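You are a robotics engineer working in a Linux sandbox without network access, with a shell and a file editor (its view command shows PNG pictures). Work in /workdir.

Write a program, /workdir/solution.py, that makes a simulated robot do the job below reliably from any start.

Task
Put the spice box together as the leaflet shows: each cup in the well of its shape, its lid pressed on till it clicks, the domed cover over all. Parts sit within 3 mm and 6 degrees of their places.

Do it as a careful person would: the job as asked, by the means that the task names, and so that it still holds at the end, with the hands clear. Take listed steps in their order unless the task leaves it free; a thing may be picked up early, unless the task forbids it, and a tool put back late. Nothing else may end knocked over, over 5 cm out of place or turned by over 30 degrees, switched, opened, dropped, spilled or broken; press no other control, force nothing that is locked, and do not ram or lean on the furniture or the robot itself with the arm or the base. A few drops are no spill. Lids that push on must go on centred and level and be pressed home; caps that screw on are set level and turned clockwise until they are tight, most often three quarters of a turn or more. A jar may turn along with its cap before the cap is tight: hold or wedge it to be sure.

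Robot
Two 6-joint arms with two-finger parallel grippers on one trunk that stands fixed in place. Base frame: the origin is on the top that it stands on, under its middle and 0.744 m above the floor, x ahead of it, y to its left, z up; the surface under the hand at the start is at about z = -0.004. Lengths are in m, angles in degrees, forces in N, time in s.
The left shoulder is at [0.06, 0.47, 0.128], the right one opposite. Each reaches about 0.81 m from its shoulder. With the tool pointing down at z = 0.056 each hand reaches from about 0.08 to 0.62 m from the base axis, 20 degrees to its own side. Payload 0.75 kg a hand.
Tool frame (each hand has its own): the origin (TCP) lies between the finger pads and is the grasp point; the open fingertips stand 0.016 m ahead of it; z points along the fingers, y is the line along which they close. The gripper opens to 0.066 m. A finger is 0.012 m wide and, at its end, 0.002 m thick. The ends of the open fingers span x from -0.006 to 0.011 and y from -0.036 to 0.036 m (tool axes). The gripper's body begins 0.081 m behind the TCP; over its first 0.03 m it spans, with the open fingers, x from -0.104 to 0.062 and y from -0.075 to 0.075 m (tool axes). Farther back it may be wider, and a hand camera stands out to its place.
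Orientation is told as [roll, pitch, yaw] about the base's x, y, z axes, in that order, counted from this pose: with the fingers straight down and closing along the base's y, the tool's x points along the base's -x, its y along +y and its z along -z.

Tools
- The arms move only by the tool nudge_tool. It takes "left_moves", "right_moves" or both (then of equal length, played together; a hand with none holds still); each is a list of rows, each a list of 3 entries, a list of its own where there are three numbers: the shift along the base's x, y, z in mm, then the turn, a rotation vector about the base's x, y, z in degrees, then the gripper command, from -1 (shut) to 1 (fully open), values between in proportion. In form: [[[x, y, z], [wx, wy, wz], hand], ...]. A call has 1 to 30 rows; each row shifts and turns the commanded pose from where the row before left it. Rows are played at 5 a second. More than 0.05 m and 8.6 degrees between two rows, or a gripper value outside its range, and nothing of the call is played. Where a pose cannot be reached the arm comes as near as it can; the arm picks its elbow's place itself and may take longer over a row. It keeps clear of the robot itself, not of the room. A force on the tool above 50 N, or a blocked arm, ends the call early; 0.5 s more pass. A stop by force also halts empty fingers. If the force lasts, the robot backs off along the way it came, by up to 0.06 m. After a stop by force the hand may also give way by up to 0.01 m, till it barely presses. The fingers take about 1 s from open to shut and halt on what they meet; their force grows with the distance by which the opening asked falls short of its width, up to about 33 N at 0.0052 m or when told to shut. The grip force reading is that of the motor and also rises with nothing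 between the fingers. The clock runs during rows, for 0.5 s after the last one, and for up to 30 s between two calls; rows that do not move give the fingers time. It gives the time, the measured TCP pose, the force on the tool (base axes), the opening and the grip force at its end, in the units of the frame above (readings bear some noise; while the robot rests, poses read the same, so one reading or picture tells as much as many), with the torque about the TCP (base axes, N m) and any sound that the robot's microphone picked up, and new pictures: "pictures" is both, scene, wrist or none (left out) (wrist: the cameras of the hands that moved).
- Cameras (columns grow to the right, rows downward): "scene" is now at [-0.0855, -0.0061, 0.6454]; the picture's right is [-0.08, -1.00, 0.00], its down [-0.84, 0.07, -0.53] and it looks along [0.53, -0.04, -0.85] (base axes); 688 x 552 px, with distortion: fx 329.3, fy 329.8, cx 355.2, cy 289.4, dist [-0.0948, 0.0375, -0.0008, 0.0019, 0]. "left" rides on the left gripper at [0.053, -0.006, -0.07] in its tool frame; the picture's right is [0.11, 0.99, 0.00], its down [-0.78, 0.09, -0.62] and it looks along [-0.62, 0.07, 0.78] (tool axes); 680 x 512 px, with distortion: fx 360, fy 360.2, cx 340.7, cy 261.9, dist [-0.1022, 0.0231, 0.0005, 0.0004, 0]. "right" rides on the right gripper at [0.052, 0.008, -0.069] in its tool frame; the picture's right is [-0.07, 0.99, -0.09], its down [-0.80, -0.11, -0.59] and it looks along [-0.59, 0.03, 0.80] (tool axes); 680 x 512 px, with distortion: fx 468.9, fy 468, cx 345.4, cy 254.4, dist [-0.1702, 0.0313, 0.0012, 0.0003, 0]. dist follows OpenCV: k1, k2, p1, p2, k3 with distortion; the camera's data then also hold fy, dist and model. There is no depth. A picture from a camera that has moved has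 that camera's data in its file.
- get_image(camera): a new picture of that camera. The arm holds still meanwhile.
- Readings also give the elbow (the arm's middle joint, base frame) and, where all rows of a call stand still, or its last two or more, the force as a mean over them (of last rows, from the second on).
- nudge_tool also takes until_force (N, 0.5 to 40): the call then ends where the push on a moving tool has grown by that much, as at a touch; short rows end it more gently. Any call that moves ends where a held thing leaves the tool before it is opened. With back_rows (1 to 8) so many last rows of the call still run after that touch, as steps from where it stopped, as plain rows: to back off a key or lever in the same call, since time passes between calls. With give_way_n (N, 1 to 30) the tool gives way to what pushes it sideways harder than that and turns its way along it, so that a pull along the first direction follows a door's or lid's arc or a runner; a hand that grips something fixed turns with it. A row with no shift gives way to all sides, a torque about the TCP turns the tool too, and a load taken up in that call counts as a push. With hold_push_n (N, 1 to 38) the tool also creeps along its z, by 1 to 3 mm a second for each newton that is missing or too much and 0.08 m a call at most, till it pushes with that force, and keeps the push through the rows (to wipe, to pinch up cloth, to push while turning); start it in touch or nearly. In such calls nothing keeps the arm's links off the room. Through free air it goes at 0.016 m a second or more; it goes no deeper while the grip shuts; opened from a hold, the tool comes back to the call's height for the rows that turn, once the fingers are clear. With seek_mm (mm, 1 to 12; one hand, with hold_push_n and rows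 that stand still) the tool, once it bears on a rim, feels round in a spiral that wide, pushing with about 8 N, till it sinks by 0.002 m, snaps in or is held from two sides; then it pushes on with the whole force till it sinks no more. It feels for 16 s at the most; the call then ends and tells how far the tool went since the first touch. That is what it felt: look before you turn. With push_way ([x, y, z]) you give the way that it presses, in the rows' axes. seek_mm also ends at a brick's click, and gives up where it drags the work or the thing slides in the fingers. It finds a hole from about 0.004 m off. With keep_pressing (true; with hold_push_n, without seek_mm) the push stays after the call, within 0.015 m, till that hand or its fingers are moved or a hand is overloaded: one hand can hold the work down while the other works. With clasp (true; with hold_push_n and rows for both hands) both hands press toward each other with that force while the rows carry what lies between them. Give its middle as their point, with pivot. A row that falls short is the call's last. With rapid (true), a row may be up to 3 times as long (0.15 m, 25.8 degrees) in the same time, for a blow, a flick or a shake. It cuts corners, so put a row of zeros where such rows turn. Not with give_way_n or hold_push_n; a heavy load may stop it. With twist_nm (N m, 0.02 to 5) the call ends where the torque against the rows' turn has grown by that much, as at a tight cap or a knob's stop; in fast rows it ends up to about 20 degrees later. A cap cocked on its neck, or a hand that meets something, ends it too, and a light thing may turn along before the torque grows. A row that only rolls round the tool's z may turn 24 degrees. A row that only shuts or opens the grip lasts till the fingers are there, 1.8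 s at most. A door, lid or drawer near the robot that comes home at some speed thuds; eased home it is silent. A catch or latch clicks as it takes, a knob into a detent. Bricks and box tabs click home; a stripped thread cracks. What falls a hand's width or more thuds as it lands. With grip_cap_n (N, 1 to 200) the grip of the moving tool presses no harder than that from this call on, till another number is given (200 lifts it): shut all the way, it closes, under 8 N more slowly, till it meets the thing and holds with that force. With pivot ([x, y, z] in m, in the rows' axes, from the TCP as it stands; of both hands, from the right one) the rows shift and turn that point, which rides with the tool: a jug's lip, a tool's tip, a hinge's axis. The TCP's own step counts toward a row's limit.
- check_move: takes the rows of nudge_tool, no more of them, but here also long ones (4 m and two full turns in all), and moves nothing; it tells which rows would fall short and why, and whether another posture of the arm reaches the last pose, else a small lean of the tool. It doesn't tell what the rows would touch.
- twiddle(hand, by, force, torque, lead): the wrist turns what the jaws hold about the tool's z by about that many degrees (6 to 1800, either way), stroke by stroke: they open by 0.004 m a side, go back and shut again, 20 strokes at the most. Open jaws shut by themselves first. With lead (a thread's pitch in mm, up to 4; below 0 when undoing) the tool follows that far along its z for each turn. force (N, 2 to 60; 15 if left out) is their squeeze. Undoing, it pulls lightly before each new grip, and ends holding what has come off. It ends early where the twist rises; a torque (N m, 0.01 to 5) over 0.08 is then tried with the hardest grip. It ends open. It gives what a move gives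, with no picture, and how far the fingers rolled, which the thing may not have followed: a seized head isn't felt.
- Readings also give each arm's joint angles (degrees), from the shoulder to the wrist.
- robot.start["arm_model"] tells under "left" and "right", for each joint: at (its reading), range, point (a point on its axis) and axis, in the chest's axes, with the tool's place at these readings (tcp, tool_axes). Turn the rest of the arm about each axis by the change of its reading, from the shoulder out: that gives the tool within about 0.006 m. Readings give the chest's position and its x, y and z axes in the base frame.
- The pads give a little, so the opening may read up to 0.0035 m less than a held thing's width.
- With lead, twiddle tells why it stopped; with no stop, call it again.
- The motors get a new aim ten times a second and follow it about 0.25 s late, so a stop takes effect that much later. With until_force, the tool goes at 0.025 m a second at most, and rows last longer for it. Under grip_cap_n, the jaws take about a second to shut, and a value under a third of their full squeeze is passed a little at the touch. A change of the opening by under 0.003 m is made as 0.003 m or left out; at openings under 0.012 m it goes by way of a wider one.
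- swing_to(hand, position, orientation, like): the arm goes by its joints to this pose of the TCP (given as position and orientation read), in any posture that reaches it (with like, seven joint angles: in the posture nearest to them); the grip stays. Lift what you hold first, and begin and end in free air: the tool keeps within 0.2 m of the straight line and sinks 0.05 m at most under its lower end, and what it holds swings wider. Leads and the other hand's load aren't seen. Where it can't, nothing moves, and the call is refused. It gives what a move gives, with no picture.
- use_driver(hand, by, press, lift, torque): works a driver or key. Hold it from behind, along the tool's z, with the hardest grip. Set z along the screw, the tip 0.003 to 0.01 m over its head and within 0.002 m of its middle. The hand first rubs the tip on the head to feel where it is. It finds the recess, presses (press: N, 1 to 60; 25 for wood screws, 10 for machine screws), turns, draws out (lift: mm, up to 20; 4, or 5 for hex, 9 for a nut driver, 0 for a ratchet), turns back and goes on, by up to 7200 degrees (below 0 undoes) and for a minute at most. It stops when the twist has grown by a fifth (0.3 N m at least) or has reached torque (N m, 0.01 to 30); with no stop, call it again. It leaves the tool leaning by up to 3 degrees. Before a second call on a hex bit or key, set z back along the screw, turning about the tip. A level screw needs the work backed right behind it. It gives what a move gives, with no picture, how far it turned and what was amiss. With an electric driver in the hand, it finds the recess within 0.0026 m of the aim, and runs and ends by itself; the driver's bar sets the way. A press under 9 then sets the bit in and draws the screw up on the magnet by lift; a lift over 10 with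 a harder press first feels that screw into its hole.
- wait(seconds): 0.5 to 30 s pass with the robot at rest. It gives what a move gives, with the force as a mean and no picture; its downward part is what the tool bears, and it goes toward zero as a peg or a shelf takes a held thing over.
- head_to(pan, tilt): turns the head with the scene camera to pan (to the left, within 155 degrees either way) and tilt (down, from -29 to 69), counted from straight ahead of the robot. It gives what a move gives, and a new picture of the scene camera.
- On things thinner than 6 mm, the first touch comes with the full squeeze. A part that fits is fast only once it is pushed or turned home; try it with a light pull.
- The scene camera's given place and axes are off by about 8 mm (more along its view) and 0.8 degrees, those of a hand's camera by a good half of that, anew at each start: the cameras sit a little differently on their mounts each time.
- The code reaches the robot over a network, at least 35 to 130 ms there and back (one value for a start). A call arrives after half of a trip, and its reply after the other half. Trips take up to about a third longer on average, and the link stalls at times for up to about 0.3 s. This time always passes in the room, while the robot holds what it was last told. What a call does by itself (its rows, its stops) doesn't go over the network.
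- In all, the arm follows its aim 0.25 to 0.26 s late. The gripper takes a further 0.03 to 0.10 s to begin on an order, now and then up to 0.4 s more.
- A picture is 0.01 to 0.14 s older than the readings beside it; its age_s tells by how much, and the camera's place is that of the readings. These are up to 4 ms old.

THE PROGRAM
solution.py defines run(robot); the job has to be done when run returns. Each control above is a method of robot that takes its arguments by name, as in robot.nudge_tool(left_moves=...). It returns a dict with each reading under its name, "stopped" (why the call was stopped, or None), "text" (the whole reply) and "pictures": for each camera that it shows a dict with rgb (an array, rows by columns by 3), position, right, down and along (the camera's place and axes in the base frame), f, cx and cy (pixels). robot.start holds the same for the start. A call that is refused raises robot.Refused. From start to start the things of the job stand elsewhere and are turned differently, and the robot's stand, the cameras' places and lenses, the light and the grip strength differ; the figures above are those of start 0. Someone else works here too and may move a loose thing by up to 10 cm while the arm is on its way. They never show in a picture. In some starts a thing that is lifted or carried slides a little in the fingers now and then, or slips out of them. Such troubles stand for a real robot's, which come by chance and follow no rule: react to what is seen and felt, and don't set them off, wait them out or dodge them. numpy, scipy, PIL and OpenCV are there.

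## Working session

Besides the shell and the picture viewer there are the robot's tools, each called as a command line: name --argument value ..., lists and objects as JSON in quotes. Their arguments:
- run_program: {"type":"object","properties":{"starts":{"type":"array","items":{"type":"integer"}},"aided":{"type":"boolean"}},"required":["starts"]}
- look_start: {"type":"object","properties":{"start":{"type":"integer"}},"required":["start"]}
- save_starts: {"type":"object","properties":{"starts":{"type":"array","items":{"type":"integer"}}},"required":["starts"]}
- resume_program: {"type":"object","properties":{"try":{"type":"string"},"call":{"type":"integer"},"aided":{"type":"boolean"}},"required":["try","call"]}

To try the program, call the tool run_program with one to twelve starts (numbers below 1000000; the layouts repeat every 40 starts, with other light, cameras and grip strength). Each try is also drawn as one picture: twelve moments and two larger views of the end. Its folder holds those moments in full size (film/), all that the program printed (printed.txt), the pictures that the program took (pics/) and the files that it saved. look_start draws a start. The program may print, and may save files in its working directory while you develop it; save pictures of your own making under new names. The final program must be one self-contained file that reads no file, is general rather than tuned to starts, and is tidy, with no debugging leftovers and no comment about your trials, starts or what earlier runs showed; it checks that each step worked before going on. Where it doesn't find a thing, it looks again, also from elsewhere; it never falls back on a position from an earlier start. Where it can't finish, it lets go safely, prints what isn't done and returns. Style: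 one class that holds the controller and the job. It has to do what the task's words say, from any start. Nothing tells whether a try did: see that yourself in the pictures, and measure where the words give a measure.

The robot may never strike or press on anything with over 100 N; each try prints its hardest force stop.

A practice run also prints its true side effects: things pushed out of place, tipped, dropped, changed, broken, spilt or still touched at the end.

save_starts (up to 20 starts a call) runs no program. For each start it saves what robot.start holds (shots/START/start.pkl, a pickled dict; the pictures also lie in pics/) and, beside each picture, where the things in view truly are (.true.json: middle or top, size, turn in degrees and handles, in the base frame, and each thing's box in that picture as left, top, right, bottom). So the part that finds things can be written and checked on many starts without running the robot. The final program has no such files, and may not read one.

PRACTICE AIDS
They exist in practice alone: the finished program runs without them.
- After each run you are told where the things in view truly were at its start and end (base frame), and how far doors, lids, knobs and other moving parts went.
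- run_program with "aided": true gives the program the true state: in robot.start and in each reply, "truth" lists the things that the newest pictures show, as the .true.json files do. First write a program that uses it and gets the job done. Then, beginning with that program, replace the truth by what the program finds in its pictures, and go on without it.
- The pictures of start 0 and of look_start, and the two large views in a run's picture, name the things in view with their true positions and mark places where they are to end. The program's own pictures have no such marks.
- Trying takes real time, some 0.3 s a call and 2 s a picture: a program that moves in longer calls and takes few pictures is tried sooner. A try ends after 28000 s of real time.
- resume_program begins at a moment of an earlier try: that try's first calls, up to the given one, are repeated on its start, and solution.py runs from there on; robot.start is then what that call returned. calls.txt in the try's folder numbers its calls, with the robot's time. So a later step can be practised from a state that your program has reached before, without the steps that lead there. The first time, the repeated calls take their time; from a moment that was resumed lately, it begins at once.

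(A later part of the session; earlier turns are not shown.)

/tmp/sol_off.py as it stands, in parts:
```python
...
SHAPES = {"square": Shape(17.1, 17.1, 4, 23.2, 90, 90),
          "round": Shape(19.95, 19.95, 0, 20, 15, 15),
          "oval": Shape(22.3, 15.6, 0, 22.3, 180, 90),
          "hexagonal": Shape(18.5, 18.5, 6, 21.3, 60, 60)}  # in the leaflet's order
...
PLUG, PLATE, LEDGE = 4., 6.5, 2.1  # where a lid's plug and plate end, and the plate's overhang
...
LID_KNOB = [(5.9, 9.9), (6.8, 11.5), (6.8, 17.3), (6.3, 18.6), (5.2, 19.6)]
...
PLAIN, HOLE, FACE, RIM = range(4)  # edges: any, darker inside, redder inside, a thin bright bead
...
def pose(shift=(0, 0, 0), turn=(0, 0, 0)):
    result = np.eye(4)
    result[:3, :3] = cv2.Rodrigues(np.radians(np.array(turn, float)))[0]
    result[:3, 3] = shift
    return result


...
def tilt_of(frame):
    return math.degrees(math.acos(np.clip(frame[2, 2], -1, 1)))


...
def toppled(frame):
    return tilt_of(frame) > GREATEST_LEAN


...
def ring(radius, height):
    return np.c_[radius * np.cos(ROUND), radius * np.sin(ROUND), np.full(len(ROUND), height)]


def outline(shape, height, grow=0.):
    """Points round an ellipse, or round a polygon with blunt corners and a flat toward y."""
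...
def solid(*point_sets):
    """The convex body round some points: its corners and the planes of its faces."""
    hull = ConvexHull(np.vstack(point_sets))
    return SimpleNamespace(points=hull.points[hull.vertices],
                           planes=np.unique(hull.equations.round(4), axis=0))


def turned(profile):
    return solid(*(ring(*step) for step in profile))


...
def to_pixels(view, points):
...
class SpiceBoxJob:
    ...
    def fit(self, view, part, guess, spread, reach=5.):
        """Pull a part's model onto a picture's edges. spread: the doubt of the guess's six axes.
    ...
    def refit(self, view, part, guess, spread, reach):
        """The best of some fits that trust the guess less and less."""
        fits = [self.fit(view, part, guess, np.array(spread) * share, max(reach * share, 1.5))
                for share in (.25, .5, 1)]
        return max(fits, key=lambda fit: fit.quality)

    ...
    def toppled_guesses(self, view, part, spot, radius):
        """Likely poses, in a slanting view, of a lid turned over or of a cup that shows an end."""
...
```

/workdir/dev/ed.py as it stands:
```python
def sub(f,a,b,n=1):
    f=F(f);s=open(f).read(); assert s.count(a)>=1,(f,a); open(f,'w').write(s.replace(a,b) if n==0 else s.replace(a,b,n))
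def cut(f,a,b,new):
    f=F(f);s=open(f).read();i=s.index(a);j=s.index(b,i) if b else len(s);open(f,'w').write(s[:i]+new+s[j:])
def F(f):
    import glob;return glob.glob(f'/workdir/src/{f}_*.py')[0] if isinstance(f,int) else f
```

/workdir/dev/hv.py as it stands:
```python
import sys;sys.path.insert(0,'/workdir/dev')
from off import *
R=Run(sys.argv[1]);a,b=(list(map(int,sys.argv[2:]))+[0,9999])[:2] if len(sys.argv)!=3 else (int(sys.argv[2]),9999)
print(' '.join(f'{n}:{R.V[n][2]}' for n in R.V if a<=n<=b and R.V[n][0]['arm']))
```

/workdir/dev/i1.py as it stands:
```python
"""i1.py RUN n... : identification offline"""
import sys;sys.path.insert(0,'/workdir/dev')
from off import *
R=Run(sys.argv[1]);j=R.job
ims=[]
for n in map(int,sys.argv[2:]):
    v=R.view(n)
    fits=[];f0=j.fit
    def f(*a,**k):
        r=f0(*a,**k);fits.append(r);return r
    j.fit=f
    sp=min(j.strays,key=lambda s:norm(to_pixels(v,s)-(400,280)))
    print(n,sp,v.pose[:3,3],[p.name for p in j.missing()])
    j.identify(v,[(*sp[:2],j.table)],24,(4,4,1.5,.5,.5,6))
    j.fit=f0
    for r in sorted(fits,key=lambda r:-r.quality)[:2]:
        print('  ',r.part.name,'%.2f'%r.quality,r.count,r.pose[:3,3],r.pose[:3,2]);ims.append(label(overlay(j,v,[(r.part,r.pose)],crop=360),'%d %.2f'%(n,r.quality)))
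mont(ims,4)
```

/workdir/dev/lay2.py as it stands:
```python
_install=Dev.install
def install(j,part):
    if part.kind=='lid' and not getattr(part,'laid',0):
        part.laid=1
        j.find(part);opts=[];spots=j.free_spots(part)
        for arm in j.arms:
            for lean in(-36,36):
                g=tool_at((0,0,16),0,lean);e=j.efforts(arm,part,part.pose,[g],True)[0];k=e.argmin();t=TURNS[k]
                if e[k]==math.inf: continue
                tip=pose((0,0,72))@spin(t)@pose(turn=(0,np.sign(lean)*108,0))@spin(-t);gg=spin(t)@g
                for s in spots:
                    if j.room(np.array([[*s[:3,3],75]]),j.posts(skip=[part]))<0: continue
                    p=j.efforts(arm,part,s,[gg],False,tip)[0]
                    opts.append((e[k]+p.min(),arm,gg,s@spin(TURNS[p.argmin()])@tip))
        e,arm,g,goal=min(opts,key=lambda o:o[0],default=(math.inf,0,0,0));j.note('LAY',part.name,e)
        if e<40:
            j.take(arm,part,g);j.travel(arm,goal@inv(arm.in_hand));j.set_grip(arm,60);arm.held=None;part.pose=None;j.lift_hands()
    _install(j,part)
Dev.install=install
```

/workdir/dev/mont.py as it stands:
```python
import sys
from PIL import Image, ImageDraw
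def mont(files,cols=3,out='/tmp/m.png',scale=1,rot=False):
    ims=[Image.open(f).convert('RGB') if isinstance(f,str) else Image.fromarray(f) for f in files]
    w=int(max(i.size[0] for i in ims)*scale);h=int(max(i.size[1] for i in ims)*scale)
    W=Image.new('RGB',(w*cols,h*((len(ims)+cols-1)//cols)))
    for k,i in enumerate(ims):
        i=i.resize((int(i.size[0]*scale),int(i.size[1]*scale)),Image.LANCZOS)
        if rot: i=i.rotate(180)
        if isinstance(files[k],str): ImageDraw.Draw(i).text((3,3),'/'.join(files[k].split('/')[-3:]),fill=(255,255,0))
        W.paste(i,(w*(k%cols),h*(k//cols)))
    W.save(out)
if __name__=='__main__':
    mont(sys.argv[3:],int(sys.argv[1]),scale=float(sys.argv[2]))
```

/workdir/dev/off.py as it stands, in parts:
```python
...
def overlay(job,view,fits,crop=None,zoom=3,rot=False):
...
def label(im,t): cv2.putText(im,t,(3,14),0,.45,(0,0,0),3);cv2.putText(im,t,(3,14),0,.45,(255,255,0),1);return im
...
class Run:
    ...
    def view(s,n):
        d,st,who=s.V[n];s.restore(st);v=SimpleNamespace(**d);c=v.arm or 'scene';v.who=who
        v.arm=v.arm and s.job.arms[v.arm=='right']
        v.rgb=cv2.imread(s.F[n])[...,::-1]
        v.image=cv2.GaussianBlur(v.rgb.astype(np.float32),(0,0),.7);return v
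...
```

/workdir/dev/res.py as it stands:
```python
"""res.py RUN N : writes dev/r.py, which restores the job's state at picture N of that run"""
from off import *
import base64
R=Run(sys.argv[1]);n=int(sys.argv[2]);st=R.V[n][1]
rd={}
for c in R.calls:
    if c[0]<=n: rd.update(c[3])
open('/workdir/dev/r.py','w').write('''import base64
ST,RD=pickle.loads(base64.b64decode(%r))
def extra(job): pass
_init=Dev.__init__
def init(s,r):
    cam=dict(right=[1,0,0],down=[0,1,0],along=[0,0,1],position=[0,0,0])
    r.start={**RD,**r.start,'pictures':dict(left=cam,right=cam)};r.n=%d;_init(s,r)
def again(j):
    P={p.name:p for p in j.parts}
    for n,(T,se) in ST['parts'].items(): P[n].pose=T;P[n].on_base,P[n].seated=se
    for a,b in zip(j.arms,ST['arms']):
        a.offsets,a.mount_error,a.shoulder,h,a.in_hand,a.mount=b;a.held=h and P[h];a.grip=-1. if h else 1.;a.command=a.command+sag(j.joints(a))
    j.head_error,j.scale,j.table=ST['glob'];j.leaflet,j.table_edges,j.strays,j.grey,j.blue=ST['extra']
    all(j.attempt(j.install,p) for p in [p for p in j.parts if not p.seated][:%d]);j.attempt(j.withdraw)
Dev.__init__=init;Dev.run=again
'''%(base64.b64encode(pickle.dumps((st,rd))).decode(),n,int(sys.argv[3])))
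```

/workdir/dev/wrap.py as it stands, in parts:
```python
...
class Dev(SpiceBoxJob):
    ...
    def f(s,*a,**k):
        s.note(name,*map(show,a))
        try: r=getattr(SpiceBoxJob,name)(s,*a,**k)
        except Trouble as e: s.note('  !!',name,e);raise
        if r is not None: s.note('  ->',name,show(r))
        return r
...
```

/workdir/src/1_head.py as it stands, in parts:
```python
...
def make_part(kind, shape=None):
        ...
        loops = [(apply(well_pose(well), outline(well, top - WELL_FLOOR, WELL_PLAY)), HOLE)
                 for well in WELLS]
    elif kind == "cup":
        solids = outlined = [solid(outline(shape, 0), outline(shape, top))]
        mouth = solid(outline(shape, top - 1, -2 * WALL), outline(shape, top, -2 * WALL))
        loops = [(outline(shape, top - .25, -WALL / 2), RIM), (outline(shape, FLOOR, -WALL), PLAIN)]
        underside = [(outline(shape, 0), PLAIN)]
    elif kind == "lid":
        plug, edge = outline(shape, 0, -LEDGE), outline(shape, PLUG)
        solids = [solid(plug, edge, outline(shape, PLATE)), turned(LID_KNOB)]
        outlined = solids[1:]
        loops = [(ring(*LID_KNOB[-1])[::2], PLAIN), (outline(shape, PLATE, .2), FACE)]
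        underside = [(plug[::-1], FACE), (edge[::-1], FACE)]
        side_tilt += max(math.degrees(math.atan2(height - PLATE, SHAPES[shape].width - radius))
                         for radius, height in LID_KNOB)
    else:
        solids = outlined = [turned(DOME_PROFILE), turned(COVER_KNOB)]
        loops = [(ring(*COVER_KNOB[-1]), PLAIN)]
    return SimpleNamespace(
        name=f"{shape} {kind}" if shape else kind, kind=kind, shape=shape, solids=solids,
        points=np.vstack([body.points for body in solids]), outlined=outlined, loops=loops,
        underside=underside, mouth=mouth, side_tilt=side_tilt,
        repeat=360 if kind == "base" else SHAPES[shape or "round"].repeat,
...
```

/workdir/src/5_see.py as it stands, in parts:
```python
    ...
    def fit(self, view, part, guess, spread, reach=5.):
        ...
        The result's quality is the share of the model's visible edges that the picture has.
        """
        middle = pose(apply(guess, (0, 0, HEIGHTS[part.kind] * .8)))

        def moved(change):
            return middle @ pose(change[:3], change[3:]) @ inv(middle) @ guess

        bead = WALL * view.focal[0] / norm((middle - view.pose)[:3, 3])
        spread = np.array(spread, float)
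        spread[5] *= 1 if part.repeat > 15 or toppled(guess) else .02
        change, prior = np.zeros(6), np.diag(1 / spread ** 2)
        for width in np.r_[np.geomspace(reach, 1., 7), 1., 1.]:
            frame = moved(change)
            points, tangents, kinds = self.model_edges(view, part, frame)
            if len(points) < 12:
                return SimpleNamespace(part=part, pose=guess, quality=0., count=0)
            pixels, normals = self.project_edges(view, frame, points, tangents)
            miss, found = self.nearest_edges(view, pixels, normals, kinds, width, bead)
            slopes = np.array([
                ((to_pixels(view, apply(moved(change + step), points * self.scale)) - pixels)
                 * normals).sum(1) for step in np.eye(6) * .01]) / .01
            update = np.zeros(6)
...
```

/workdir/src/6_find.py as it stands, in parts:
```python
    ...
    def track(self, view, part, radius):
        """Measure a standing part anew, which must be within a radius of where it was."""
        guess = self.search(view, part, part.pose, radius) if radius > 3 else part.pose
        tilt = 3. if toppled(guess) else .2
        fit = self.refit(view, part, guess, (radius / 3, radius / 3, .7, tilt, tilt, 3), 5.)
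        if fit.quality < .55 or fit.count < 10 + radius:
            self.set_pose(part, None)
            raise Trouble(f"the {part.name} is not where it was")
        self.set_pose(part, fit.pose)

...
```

View /tmp/m.png

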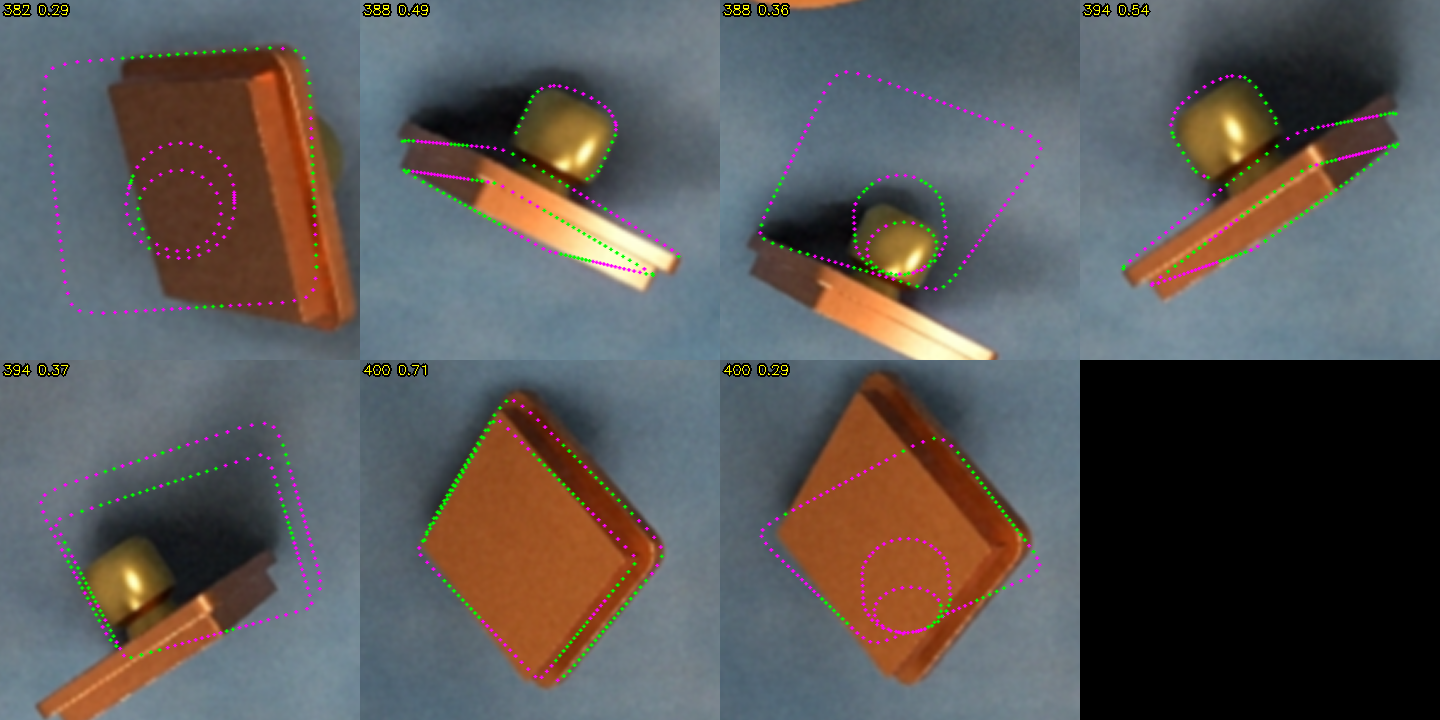

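```bash
cd /workdir/dev; cat off.py | head -70; ls /workdir | head -50; python3 hv.py 035_start162 | tr ' ' '\n' | grep look | tr '\n' ' '
```

```text
"""offline helpers"""
import glob,sys,pickle,time
src=''.join(open(f).read() for f in sorted(glob.glob('/workdir/src/[0-8]_*.py')))
open('/tmp/sol_off.py','w').write(src);exec(compile(src,'/tmp/sol_off.py','exec'))
from mont import mont
np.set_printoptions(suppress=True,linewidth=200,precision=2)
def load(run):
    L=pickle.load(open(f'/workdir/runs/{run}/log.pkl','rb'))
    for l in L:
        for p in l[2]['pictures'].values():
            if 'png' in p: p['rgb']=cv2.imdecode(p.pop('png'),1)
    return L
class Fake:
    def __init__(s,start): s.start=start
    def get_image(s,camera): return s.o
def views(job,L):
    T={}
    for i,l in enumerate(L):
        o=l[2]
        for t in o.get('truth',[]): T[t['name']]=pose([t['centre'][0]*1000,t['centre'][1]*1000,t['foot_top_z'][0]*1000],[0,0,t['yaw']])
        job.reading={**job.reading,**o}
        if l[0].startswith('start'): continue
        for c in o['pictures']:
            job.robot.o=o
            yield i,l[0],job.picture({'left':job.arms[0],'right':job.arms[1],'scene':None}[c]),T
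def bead(v,T): return 1.2*v.focal[0]/norm(apply(T,np.array([0,0,27.]))-v.pose[:3,3])
def overlay(job,view,fits,crop=None,zoom=3,rot=False):
    im=np.clip(view.image,0,255).astype(np.uint8)
    E=[]
    for part,frame in fits:
        P,Tn,D=job.model_edges(view,part,frame)
        if len(P)==0: continue
        u,n=job.project_edges(view,frame,P,Tn);m,f=job.nearest_edges(view,u,n,D,1.,bead(view,frame));E+=[(a,bool(b)) for a,b in zip(u,f&(abs(m)<1.3))]
    U=np.array([e[0] for e in E]) if E else np.array([[0,0],[680,512.]])
    c=(U.min(0)+U.max(0))/2;h=np.ptp(U,axis=0).max()/2*1.15+8;S=crop or 460;z=S/2/h
    im=cv2.warpAffine(im,np.array([[z,0,S/2-z*c[0]],[0,z,S/2-z*c[1]]]),(S,S),flags=cv2.INTER_CUBIC)
    for u,g in E: cv2.circle(im,tuple(np.round(((u-c)*z+S/2)*16).astype(int)),20,(0,255,0) if g else (255,0,255),-1,cv2.LINE_AA,4)
    return im[::-1,::-1].copy() if rot else im
def label(im,t): cv2.putText(im,t,(3,14),0,.45,(0,0,0),3);cv2.putText(im,t,(3,14),0,.45,(255,255,0),1);return im
def setcal(job,s):
    c=pickle.load(open('/workdir/dev/cal2.pkl','rb'))[s]
    for a,(o,m,sh) in zip(job.arms,c[0]): a.offsets,a.mount_error,a.shoulder=o,m,sh
    job.head_error,job.scale,job.table,job.base.pose=c[1:]
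def profile(job,items,rr,zz,shape=None,res=.25,zoom=6):
    """items: (view, pose). returns picture of blue share and edge energy over (r,z)"""
    R,Z=np.meshgrid(np.arange(*rr,res),np.arange(zz[1],zz[0],-res));blue=R*0.;en=R*0.;cnt=R*0+1e-6
    for v,T in items:
        im=v.image;w=(im[...,2]-im[...,0])/(im.sum(2)+20);bl=(w>.02).astype(np.float32)
        gx,gy=cv2.Sobel(im,-1,1,0,scale=.125),cv2.Sobel(im,-1,0,1,scale=.125)
        if shape: o=outline(shape,0);d=outline(shape,0,1.)-o
        else: d=ring(1,0);o=d*0
        for k in range(48):
            P=o[k]+R[...,None]*d[k]+Z[...,None]*[0,0,1];P2=o[k-1]+R[...,None]*d[k-1]+Z[...,None]*[0,0,1]
            u=to_pixels(v,apply(T,P*job.scale));t=unit(to_pixels(v,apply(T,P2*job.scale))-u)
            ok=((u>2)&(u<[678,510])).all(2)
            g=norm(sample(gx,u)*t[...,1:]-sample(gy,u)*t[...,:1],axis=2)
            blue+=ok*sample(bl,u);en+=ok*g/(g+25);cnt+=ok
    out=[]
    for a in (np.sqrt(blue/cnt),en/cnt):
        a=(a-a.min())/np.ptp(a);im=cv2.resize(cv2.applyColorMap((a*255).astype(np.uint8),cv2.COLORMAP_TURBO)[...,::-1],None,fx=zoom,fy=zoom,interpolation=cv2.INTER_NEAREST)
        st=2 if res<.3 else 5
        for r in range(int(np.ceil(rr[0]/st))*st,int(rr[1]),st):
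            x=int((r-rr[0])/res*zoom+zoom/2);im[::3,x]=255;cv2.putText(im,str(r),(x+1,10),0,.35,(255,255,255))
        for z in range(int(zz[0]//st)*st+st,int(zz[1]),st):
            y=int((zz[1]-z)/res*zoom+zoom/2);im[y,::3]=255;cv2.putText(im,str(z),(1,y-1),0,.35,(255,255,255))
        out.append(im)
    return out
def tname(p): return {'base':'spice box base','cover':'domed cover','cup':f'{p.shape} spice cup','lid':f'{p.shape} copper lid'}[p.kind]
class Run:
    def __init__(s,run):
__pycache__
dev
pics
runs
shots
solution.py
src
start0
586:look_at 592:look_at 626:look_at 632:look_at 667:look_at 695:look_at 731:look_over 767:look_over 
```

```bash
cd /workdir/dev; sed -n 70,120p off.py; cat > g1.py <<'E'
import sys;sys.path.insert(0,'/workdir/dev')
from off import *
R=Run('036_start181');j=R.job
V=[R.view(n) for n in (382,388,394,400)]
p=j.lids['square'];v=V[-1]
g=max((j.fit(v,p,g,(4,4,1.5,.5,.5,6),4.) for g in j.toppled_guesses(v,p,(269,-201,j.table),24)),key=lambda f:f.quality).pose
print(j.scale,j.table,p.side_tilt)
best=[]
for ledge in (1.3,1.7,2.1):
  for z0 in (-1,-.5,0):
    for z1 in (4,4.5,5.2):
      for grow in (0,.3):
        p.underside=[(outline('square',z0,-ledge)[::-1],FACE),(outline('square',z1,grow)[::-1],FACE)]
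        fs=[j.refit(v,p,g,(3,3,2,4,4,4),6.) for v in (V[0],V[3])]
        best.append((sum(f.quality for f in fs),ledge,z0,z1,grow,fs))
best.sort(key=lambda b:-b[0])
for b in best[:10]: print(b[:5],[(round(f.quality,2),f.pose[:3,3],round(tilt_of(f.pose),1)) for f in b[5]])
_,ledge,z0,z1,grow,fs=best[0]
p.underside=[(outline('square',z0,-ledge)[::-1],FACE),(outline('square',z1,grow)[::-1],FACE)]
mont([label(overlay(j,v,[(p,j.refit(v,p,fs[1].pose,(3,3,2,4,4,4),6.).pose)],crop=480),'') for v in V],2)
E
python3 g1.py
```

```text
    def __init__(s,run):
        s.dir=glob.glob(f'/workdir/runs/{run}')[0];V,s.fits,s.calls,s.end=pickle.load(open(s.dir+'/log.pkl','rb'));s.V={v[0]['n']:v for v in V}
        F=sorted([f for f in glob.glob(s.dir+'/pics/*.png') if '/000_' not in f],key=lambda f:int(f.split('/')[-1].split('_')[0]));N=[c[0] for c in s.calls if c[1] in('get_image','head_to')];s.F=dict(zip(N,F[len(F)-len(N):]));assert len(F)>=len(N),(len(F),len(N))
        s.job=SpiceBoxJob(Fake(pickle.load(open('/workdir/shots/0/start.pkl','rb'))));s.P={p.name:p for p in s.job.parts}
    def restore(s,st):
        j=s.job
        for n,(T,se) in st['parts'].items(): s.P[n].pose=T;s.P[n].on_base,s.P[n].seated=se
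        for a,b in zip(j.arms,st['arms']): a.offsets,a.mount_error,a.shoulder,h,a.in_hand,a.mount=b;a.held=h and s.P[h]
        j.head_error,j.scale,j.table=st['glob'];j.leaflet,j.table_edges,j.strays,j.grey,j.blue=(*st['extra'],0,0)[:5];s.truth=st['truth']
    def view(s,n):
        d,st,who=s.V[n];s.restore(st);v=SimpleNamespace(**d);c=v.arm or 'scene';v.who=who
        v.arm=v.arm and s.job.arms[v.arm=='right']
        v.rgb=cv2.imread(s.F[n])[...,::-1]
        v.image=cv2.GaussianBlur(v.rgb.astype(np.float32),(0,0),.7);return v
    def each(s,name=None,who=None):
        for n,pn,guess,spread,reach,T,q,c,w,parts in s.fits:
            if (name is None or name in pn) and (who is None or w in who.split()):
                v=s.view(n)
                for k,(P,se) in parts.items(): s.P[k].pose=P;s.P[k].on_base,s.P[k].seated=se
                yield SimpleNamespace(view=v,part=s.P[pn],guess=guess,spread=spread,reach=reach,pose=T,quality=q,count=c,who=w,n=n)
1.0054404522820624 -3.5501430225375317 138.24911156072068
(np.float64(1.8765830964073404), 2.1, -1, 5.2, 0.3) [(np.float64(0.92), array([ 275.06, -207.16,   11.94]), 129.2), (np.float64(0.95), array([ 274.58, -206.41,   12.52]), 129.5)]
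(np.float64(1.8431786216596344), 2.1, -1, 5.2, 0) [(np.float64(0.9), array([ 274.77, -207.31,   13.07]), 129.0), (np.float64(0.94), array([ 274.43, -207.13,   13.3 ]), 128.7)]
(np.float64(1.7672461368653423), 1.7, -0.5, 5.2, 0) [(np.float64(0.79), array([ 273.97, -206.4 ,   14.77]), 134.2), (np.float64(0.98), array([ 275.46, -204.48,   10.58]), 128.7)]
(np.float64(1.7580952380952382), 2.1, 0, 4, 0.3) [(np.float64(0.81), array([ 274.5 , -207.18,   14.96]), 133.4), (np.float64(0.95), array([ 275.  , -207.71,   14.03]), 129.0)]
(np.float64(1.7500671501477303), 1.7, -1, 4.5, 0) [(np.float64(0.78), array([ 273.82, -206.13,   13.57]), 134.5), (np.float64(0.97), array([ 275.06, -204.6 ,   10.69]), 128.4)]
(np.float64(1.7419643656549377), 1.7, 0, 5.2, 0.3) [(np.float64(0.81), array([ 274.68, -206.43,   12.8 ]), 135.0), (np.float64(0.93), array([ 275.72, -204.87,   11.04]), 128.6)]
(np.float64(1.7404341427520236), 1.7, 0, 5.2, 0) [(np.float64(0.77), array([ 274.22, -206.72,   14.96]), 134.3), (np.float64(0.97), array([ 275.66, -205.02,   11.13]), 128.6)]
(np.float64(1.7319871908913005), 1.3, -0.5, 5.2, 0.3) [(np.float64(0.77), array([ 274.64, -206.04,   11.6 ]), 134.0), (np.float64(0.97), array([ 275.88, -202.66,    8.64]), 128.0)]
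(np.float64(1.7305555555555556), 2.1, 0, 5.2, 0) [(np.float64(0.8), array([ 273.84, -206.88,   16.86]), 134.9), (np.float64(0.93), array([ 275.35, -206.22,   12.56]), 129.9)]
(np.float64(1.7291666666666665), 2.1, -0.5, 4.5, 0.3) [(np.float64(0.81), array([ 274.75, -207.18,   13.78]), 131.2), (np.float64(0.92), array([ 275.22, -205.63,   11.82]), 131.3)]
```

View /tmp/m.png

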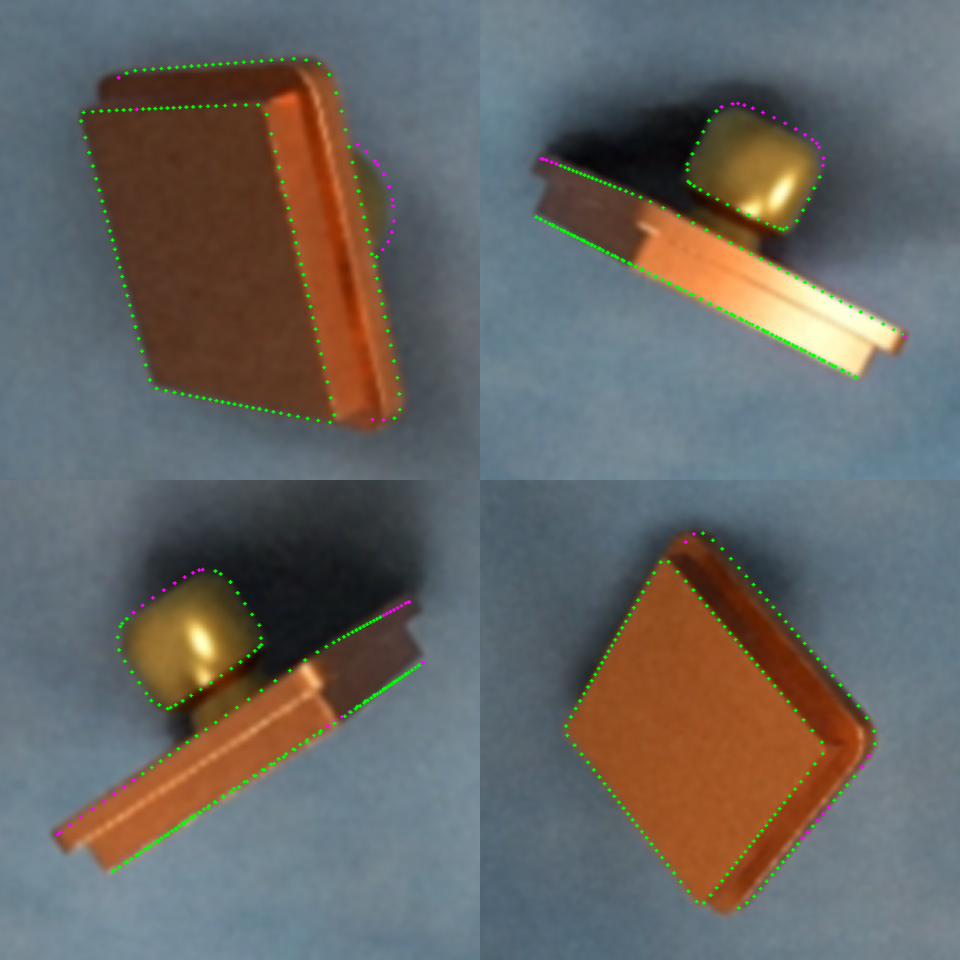

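```bash
cd /workdir/dev; cat > /tmp/e.py <<'E'
import sys;sys.path.insert(0,'/workdir/dev')
from ed import *
sub(1,"""        plug, edge = outline(shape, 0, -LEDGE), outline(shape, PLUG)
        solids = [solid(plug, edge, outline(shape, PLATE)), turned(LID_KNOB)]
        outlined = solids[1:]
        loops = [(ring(*LID_KNOB[-1])[::2], PLAIN), (outline(shape, PLATE, .2), FACE)]
        underside = [(plug[::-1], FACE), (edge[::-1], FACE)]
        side_tilt += max(math.degrees(math.atan2(height - PLATE, SHAPES[shape].width - radius))
""","""        plug, brim = outline(shape, 0, -LEDGE), outline(shape, PLATE, .2)
        solids = [solid(plug, outline(shape, PLUG), outline(shape, PLATE)), turned(LID_KNOB)]
        outlined = solids[1:]
        loops = [(ring(*LID_KNOB[-1])[::2], PLAIN), (brim, FACE)]
        underside = [(plug[::-1], FACE), (brim[::-1], FACE)]
        side_tilt += min(math.degrees(math.atan2(SHAPES[shape].width - radius, height - PLATE))
""")
E
python3 /tmp/e.py; python3 i1.py 036_start181 382 388 394 400; cp /tmp/m.png /tmp/m1.png;  python3 i1.py 035_start162 586 592 626 632 667 695
```

```text
382 [ 268.8  -201.43   11.45] [ 239.7  -227.49  169.37] ['square lid']
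   square lid 0.29 47 [ 277.56 -209.6    -3.89] [-0.  0.  1.]
388 [ 268.5  -201.6    11.45] [ 153.45 -202.31  127.73] ['square lid']
   square lid 0.92 176 [ 276.91 -208.53   12.91] [-0.57  0.52 -0.64]
   square lid 0.42 61 [ 261.21 -201.21   14.91] [-0.01  0.   -1.  ]
394 [ 268.66 -201.47   11.45] [247.98 -87.87 128.35] ['square lid']
   square lid 0.80 154 [ 274.88 -208.22   14.87] [-0.57  0.5  -0.66]
   square lid 0.36 59 [ 264.79 -193.25   -5.49] [0. 0. 1.]
400 [ 268.73 -201.4    11.45] [ 249.16 -314.72  128.28] ['square lid']
   square lid 0.97 140 [ 275.25 -206.44   12.65] [-0.56  0.51 -0.65]
   square lid 0.41 60 [ 274.88 -204.51   16.63] [-0.  0. -1.]
586 [386.86 212.23   7.69] [349.11 227.37 166.97] ['hexagonal lid']
   hexagonal lid 0.41 66 [393.19 206.7   -9.05] [ 0. -0.  1.]
592 [386.85 212.13   7.69] [272.96 211.5  123.77] ['hexagonal lid']
   hexagonal lid 0.79 116 [391.29 209.93  10.32] [ 0.01 -0.   -1.  ]
   hexagonal lid 0.61 97 [406.41 209.66 -10.75] [-0.01  0.    1.  ]
626 [245.32  49.26   7.69] [225.07  85.39 166.84] ['hexagonal lid']
   hexagonal lid 0.27 44 [246.16  45.25  -9.39] [-0. -0.  1.]
632 [245.32  49.26   7.69] [129.03  50.77 124.77] ['hexagonal lid']
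   hexagonal lid 0.76 121 [241.63  46.99  12.54] [ 0.7   0.1  -0.71]
   hexagonal lid 0.41 59 [242.7   47.94  12.98] [ 0.   -0.01 -1.  ]
667 [93.62 59.8   7.69] [ 66.87 107.04 219.85] ['hexagonal lid']
   hexagonal lid 0.98 157 [ 99.52  58.7  -11.48] [-0.   -0.01  1.  ]
695 [95.58 58.85  7.69] [ 70.17 104.67 220.43] ['hexagonal lid']
   hexagonal lid 0.99 159 [101.61  57.53 -11.73] [-0.   -0.01  1.  ]
```

View /tmp/m.png

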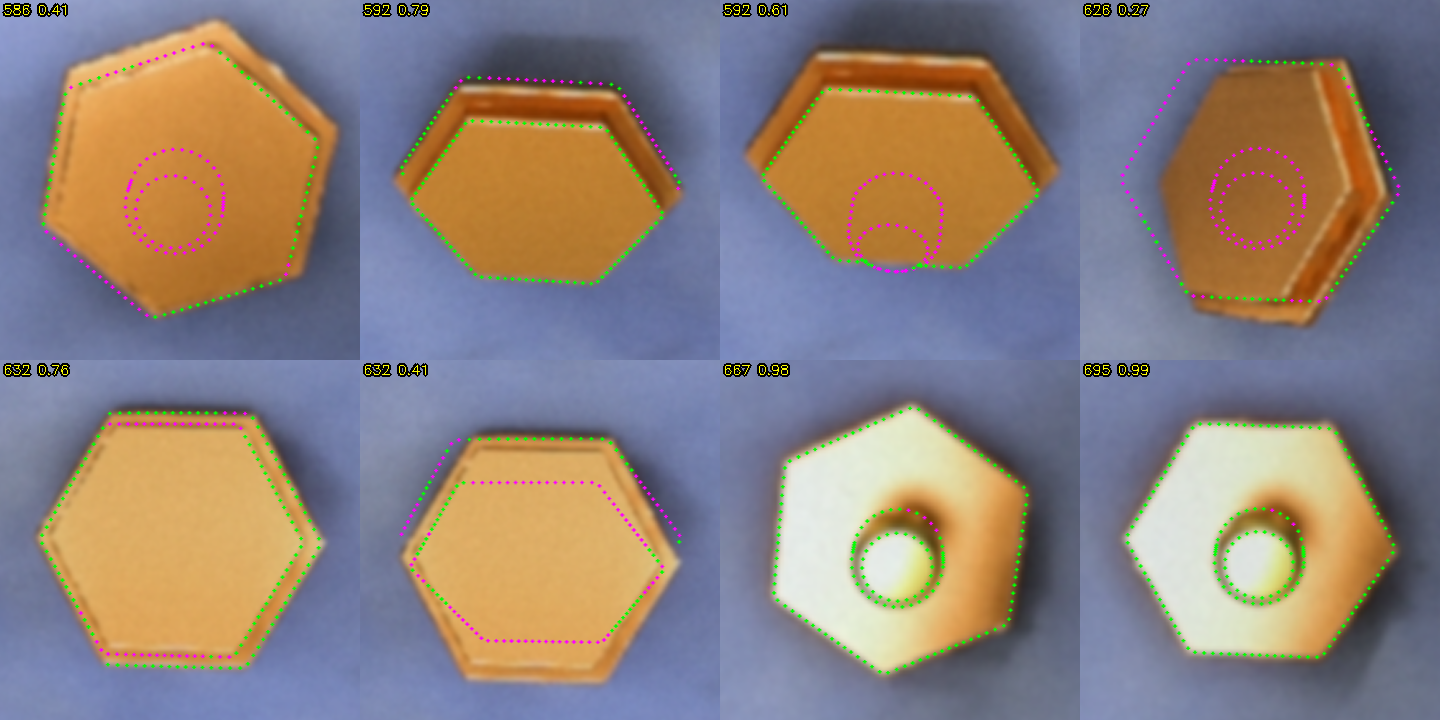

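```bash
cd /workdir/dev; cat > g1.py <<'E'
import sys;sys.path.insert(0,'/workdir/dev')
from off import *
cases=[]
for run,sh,ns in (('036_start181','square',(388,394,400)),('035_start162','hexagonal',(592,632))):
  for n in ns:
    R=Run(run);j=R.job;v=R.view(n);p=j.lids[sh]
    sp=min(j.strays,key=lambda s:norm(to_pixels(v,s)-(400,280)))
    gs=j.toppled_guesses(v,p,(*sp[:2],j.table),24)
    g=max(gs,key=lambda g:j.fit(v,p,g,(4,4,1.5,.5,.5,6),4.).quality)
    cases.append((j,v,p,g))
best=[]
for tilt in (.5,2):
 for ledge in (1.7,2.1,2.4):
    for z1 in (5,5.5,6,6.5):
      for grow in (-.2,0,.2):
        q=[]
        for j,v,p,g in cases:
            p.underside=[(outline(p.shape,0,-ledge)[::-1],FACE),(outline(p.shape,z1,grow)[::-1],FACE)]
            q.append(j.fit(v,p,g,(4,4,1.5,tilt,tilt,6),4.).quality)
        best.append((sum(q)+min(q),tilt,ledge,z1,grow,np.array(q)))
best.sort(key=lambda b:-b[0])
for b in best[:16]: print(b)
E
python3 g1.py
```

```text
(np.float64(5.428410100347009), 2, 1.7, 6.5, -0.2, array([0.92, 0.98, 0.93, 0.89, 0.85]))
(np.float64(5.395233576006073), 2, 2.4, 6.5, 0.2, array([0.92, 0.98, 0.95, 0.78, 0.98]))
(np.float64(5.3627683802363775), 2, 2.1, 6.5, 0, array([0.92, 0.98, 0.97, 0.89, 0.81]))
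(np.float64(5.329133257158647), 2, 2.1, 6.5, 0.2, array([0.92, 0.98, 0.94, 0.85, 0.82]))
(np.float64(5.264157269125266), 2, 2.4, 6.5, 0, array([0.92, 0.98, 0.95, 0.84, 0.79]))
(np.float64(5.23253306071997), 2, 2.1, 6.5, -0.2, array([0.92, 0.98, 0.98, 0.88, 0.73]))
(np.float64(5.2221433802363775), 2, 2.4, 6.5, -0.2, array([0.92, 0.98, 0.97, 0.87, 0.74]))
(np.float64(5.188502118597686), 2, 2.4, 6, 0.2, array([0.87, 0.77, 0.94, 0.84, 0.99]))
(np.float64(5.187407494882695), 0.5, 2.4, 6.5, 0.2, array([0.92, 0.81, 0.94, 0.77, 0.98]))
(np.float64(5.175627240143369), 2, 1.7, 6, -0.2, array([0.88, 0.76, 0.97, 0.98, 0.83]))
(np.float64(5.164430848089209), 2, 1.7, 6.5, 0.2, array([0.92, 0.98, 0.85, 0.86, 0.78]))
(np.float64(5.135030451574568), 2, 2.4, 6, 0, array([0.88, 0.78, 0.94, 0.83, 0.92]))
(np.float64(5.133168797052466), 0.5, 2.4, 6, 0.2, array([0.84, 0.81, 0.95, 0.77, 0.99]))
(np.float64(5.1080188336242), 0.5, 2.1, 6.5, 0, array([0.91, 0.81, 0.97, 0.88, 0.78]))
(np.float64(5.044988862863966), 0.5, 2.4, 6.5, -0.2, array([0.92, 0.81, 0.97, 0.82, 0.77]))
(np.float64(5.023536937212297), 0.5, 1.7, 6, 0.2, array([0.85, 0.8 , 0.92, 0.93, 0.76]))
```

```bash
cd /workdir/dev; cat > /tmp/e.py <<'E'
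import sys;sys.path.insert(0,'/workdir/dev')
from ed import *
sub(1,"""        plug, brim = outline(shape, 0, -LEDGE), outline(shape, PLATE, .2)
        solids = [solid(plug, outline(shape, PLUG), outline(shape, PLATE)), turned(LID_KNOB)]
        outlined = solids[1:]
        loops = [(ring(*LID_KNOB[-1])[::2], PLAIN), (brim, FACE)]
""","""        plug, brim = outline(shape, 0, -LEDGE), outline(shape, PLATE)
        solids = [solid(plug, outline(shape, PLUG), brim), turned(LID_KNOB)]
        outlined = solids[1:]
        loops = [(ring(*LID_KNOB[-1])[::2], PLAIN), (outline(shape, PLATE, .2), FACE)]
""")
sub(5,"""        spread = np.array(spread, float)
        spread[5] *= 1 if part.repeat > 15 or toppled(guess) else .02
""","""        spread = np.array(spread, float)
        if toppled(guess):
            spread[3:] = np.maximum(spread[3:], 2.)
        elif part.repeat == 15:
            spread[5] *= .02
""")
sub(6,"""        tilt = 3. if toppled(guess) else .2
        fit = self.refit(view, part, guess, (radius / 3, radius / 3, .7, tilt, tilt, 3), 5.)
""","""        fit = self.refit(view, part, guess, (radius / 3, radius / 3, .7, .2, .2, 3), 5.)
""")
E
python3 /tmp/e.py; python3 i1.py 036_start181 388 394 400 | grep '^ '; python3 i1.py 035_start162 592 632| grep '^ '; python3 res.py 034_start181 351 4; cat r.py lay2.py > r2.py; ./mk.sh r2.py
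```

```text
   square lid 0.92 177 [ 276.7  -208.54   13.01] [-0.57  0.52 -0.63]
   square lid 0.41 59 [ 260.94 -201.22   15.49] [-0.03  0.01 -1.  ]
   square lid 0.98 150 [ 274.95 -209.87   12.73] [-0.57  0.52 -0.63]
   square lid 0.36 59 [ 264.79 -193.25   -5.49] [0. 0. 1.]
   square lid 0.97 139 [ 274.93 -207.97   14.29] [-0.58  0.52 -0.62]
   square lid 0.42 61 [ 274.89 -205.31   16.91] [-0.02  0.   -1.  ]
   hexagonal lid 0.89 128 [391.77 209.87   9.77] [ 0.03 -0.   -1.  ]
   hexagonal lid 0.61 97 [406.41 209.66 -10.75] [-0.01  0.    1.  ]
   hexagonal lid 0.76 109 [239.86  49.5   14.79] [ 0.7  -0.06 -0.72]
   hexagonal lid 0.41 59 [242.92  48.82  14.07] [ 0.18 -0.01 -0.98]
```

resume_program --try "034_start181" --call 351

```text
start 181: the program ran to its end; ended at 807 s after 259 calls; force stops 0; side effects: none; picture: runs/037_start181/film.png
truly, at the start (base frame, m): spice box base middle [0.342, 0.011, 0.005], turned -45.0 degrees; round spice cup middle [0.145, 0.079, 0.015], turned 164.0 degrees; square spice cup middle [0.399, 0.197, 0.015], turned 157.0 degrees; hexagonal spice cup middle [0.499, -0.061, 0.015], turned 178.0 degrees; oval spice cup middle [0.433, 0.125, 0.015], turned -165.0 degrees; domed cover middle [0.377, -0.342, 0.046], turned 85.0 degrees; round copper lid middle [0.203, -0.206, 0.007], turned 103.0 degrees; square copper lid middle [0.299, -0.188, 0.007], turned 161.0 degrees; hexagonal copper lid middle [0.207, -0.421, 0.007], turned 173.0 degrees; oval copper lid middle [0.084, 0.012, 0.007], turned -95.0 degrees; leaflet middle [0.643, -0.174, 0.127], turned -97.0 degrees
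truly, at the end (base frame, m): spice box base middle [0.344, 0.011, 0.005], turned -45.0 degrees; round spice cup middle [0.344, 0.057, 0.019], turned -166.0 degrees; square spice cup middle [0.39, 0.01, 0.019], turned -136.0 degrees; hexagonal spice cup middle [0.298, 0.011, 0.019], turned -46.0 degrees; oval spice cup middle [0.343, -0.035, 0.019], turned -179.0 degrees; domed cover middle [0.377, -0.342, 0.046], turned 85.0 degrees; round copper lid middle [0.344, 0.057, 0.043], turned 156.0 degrees; square copper lid middle [0.39, 0.01, 0.043], turned -47.0 degrees; hexagonal copper lid middle [0.298, 0.011, 0.043], turned -166.0 degrees; oval copper lid middle [0.343, -0.035, 0.043], turned -178.0 degrees
```

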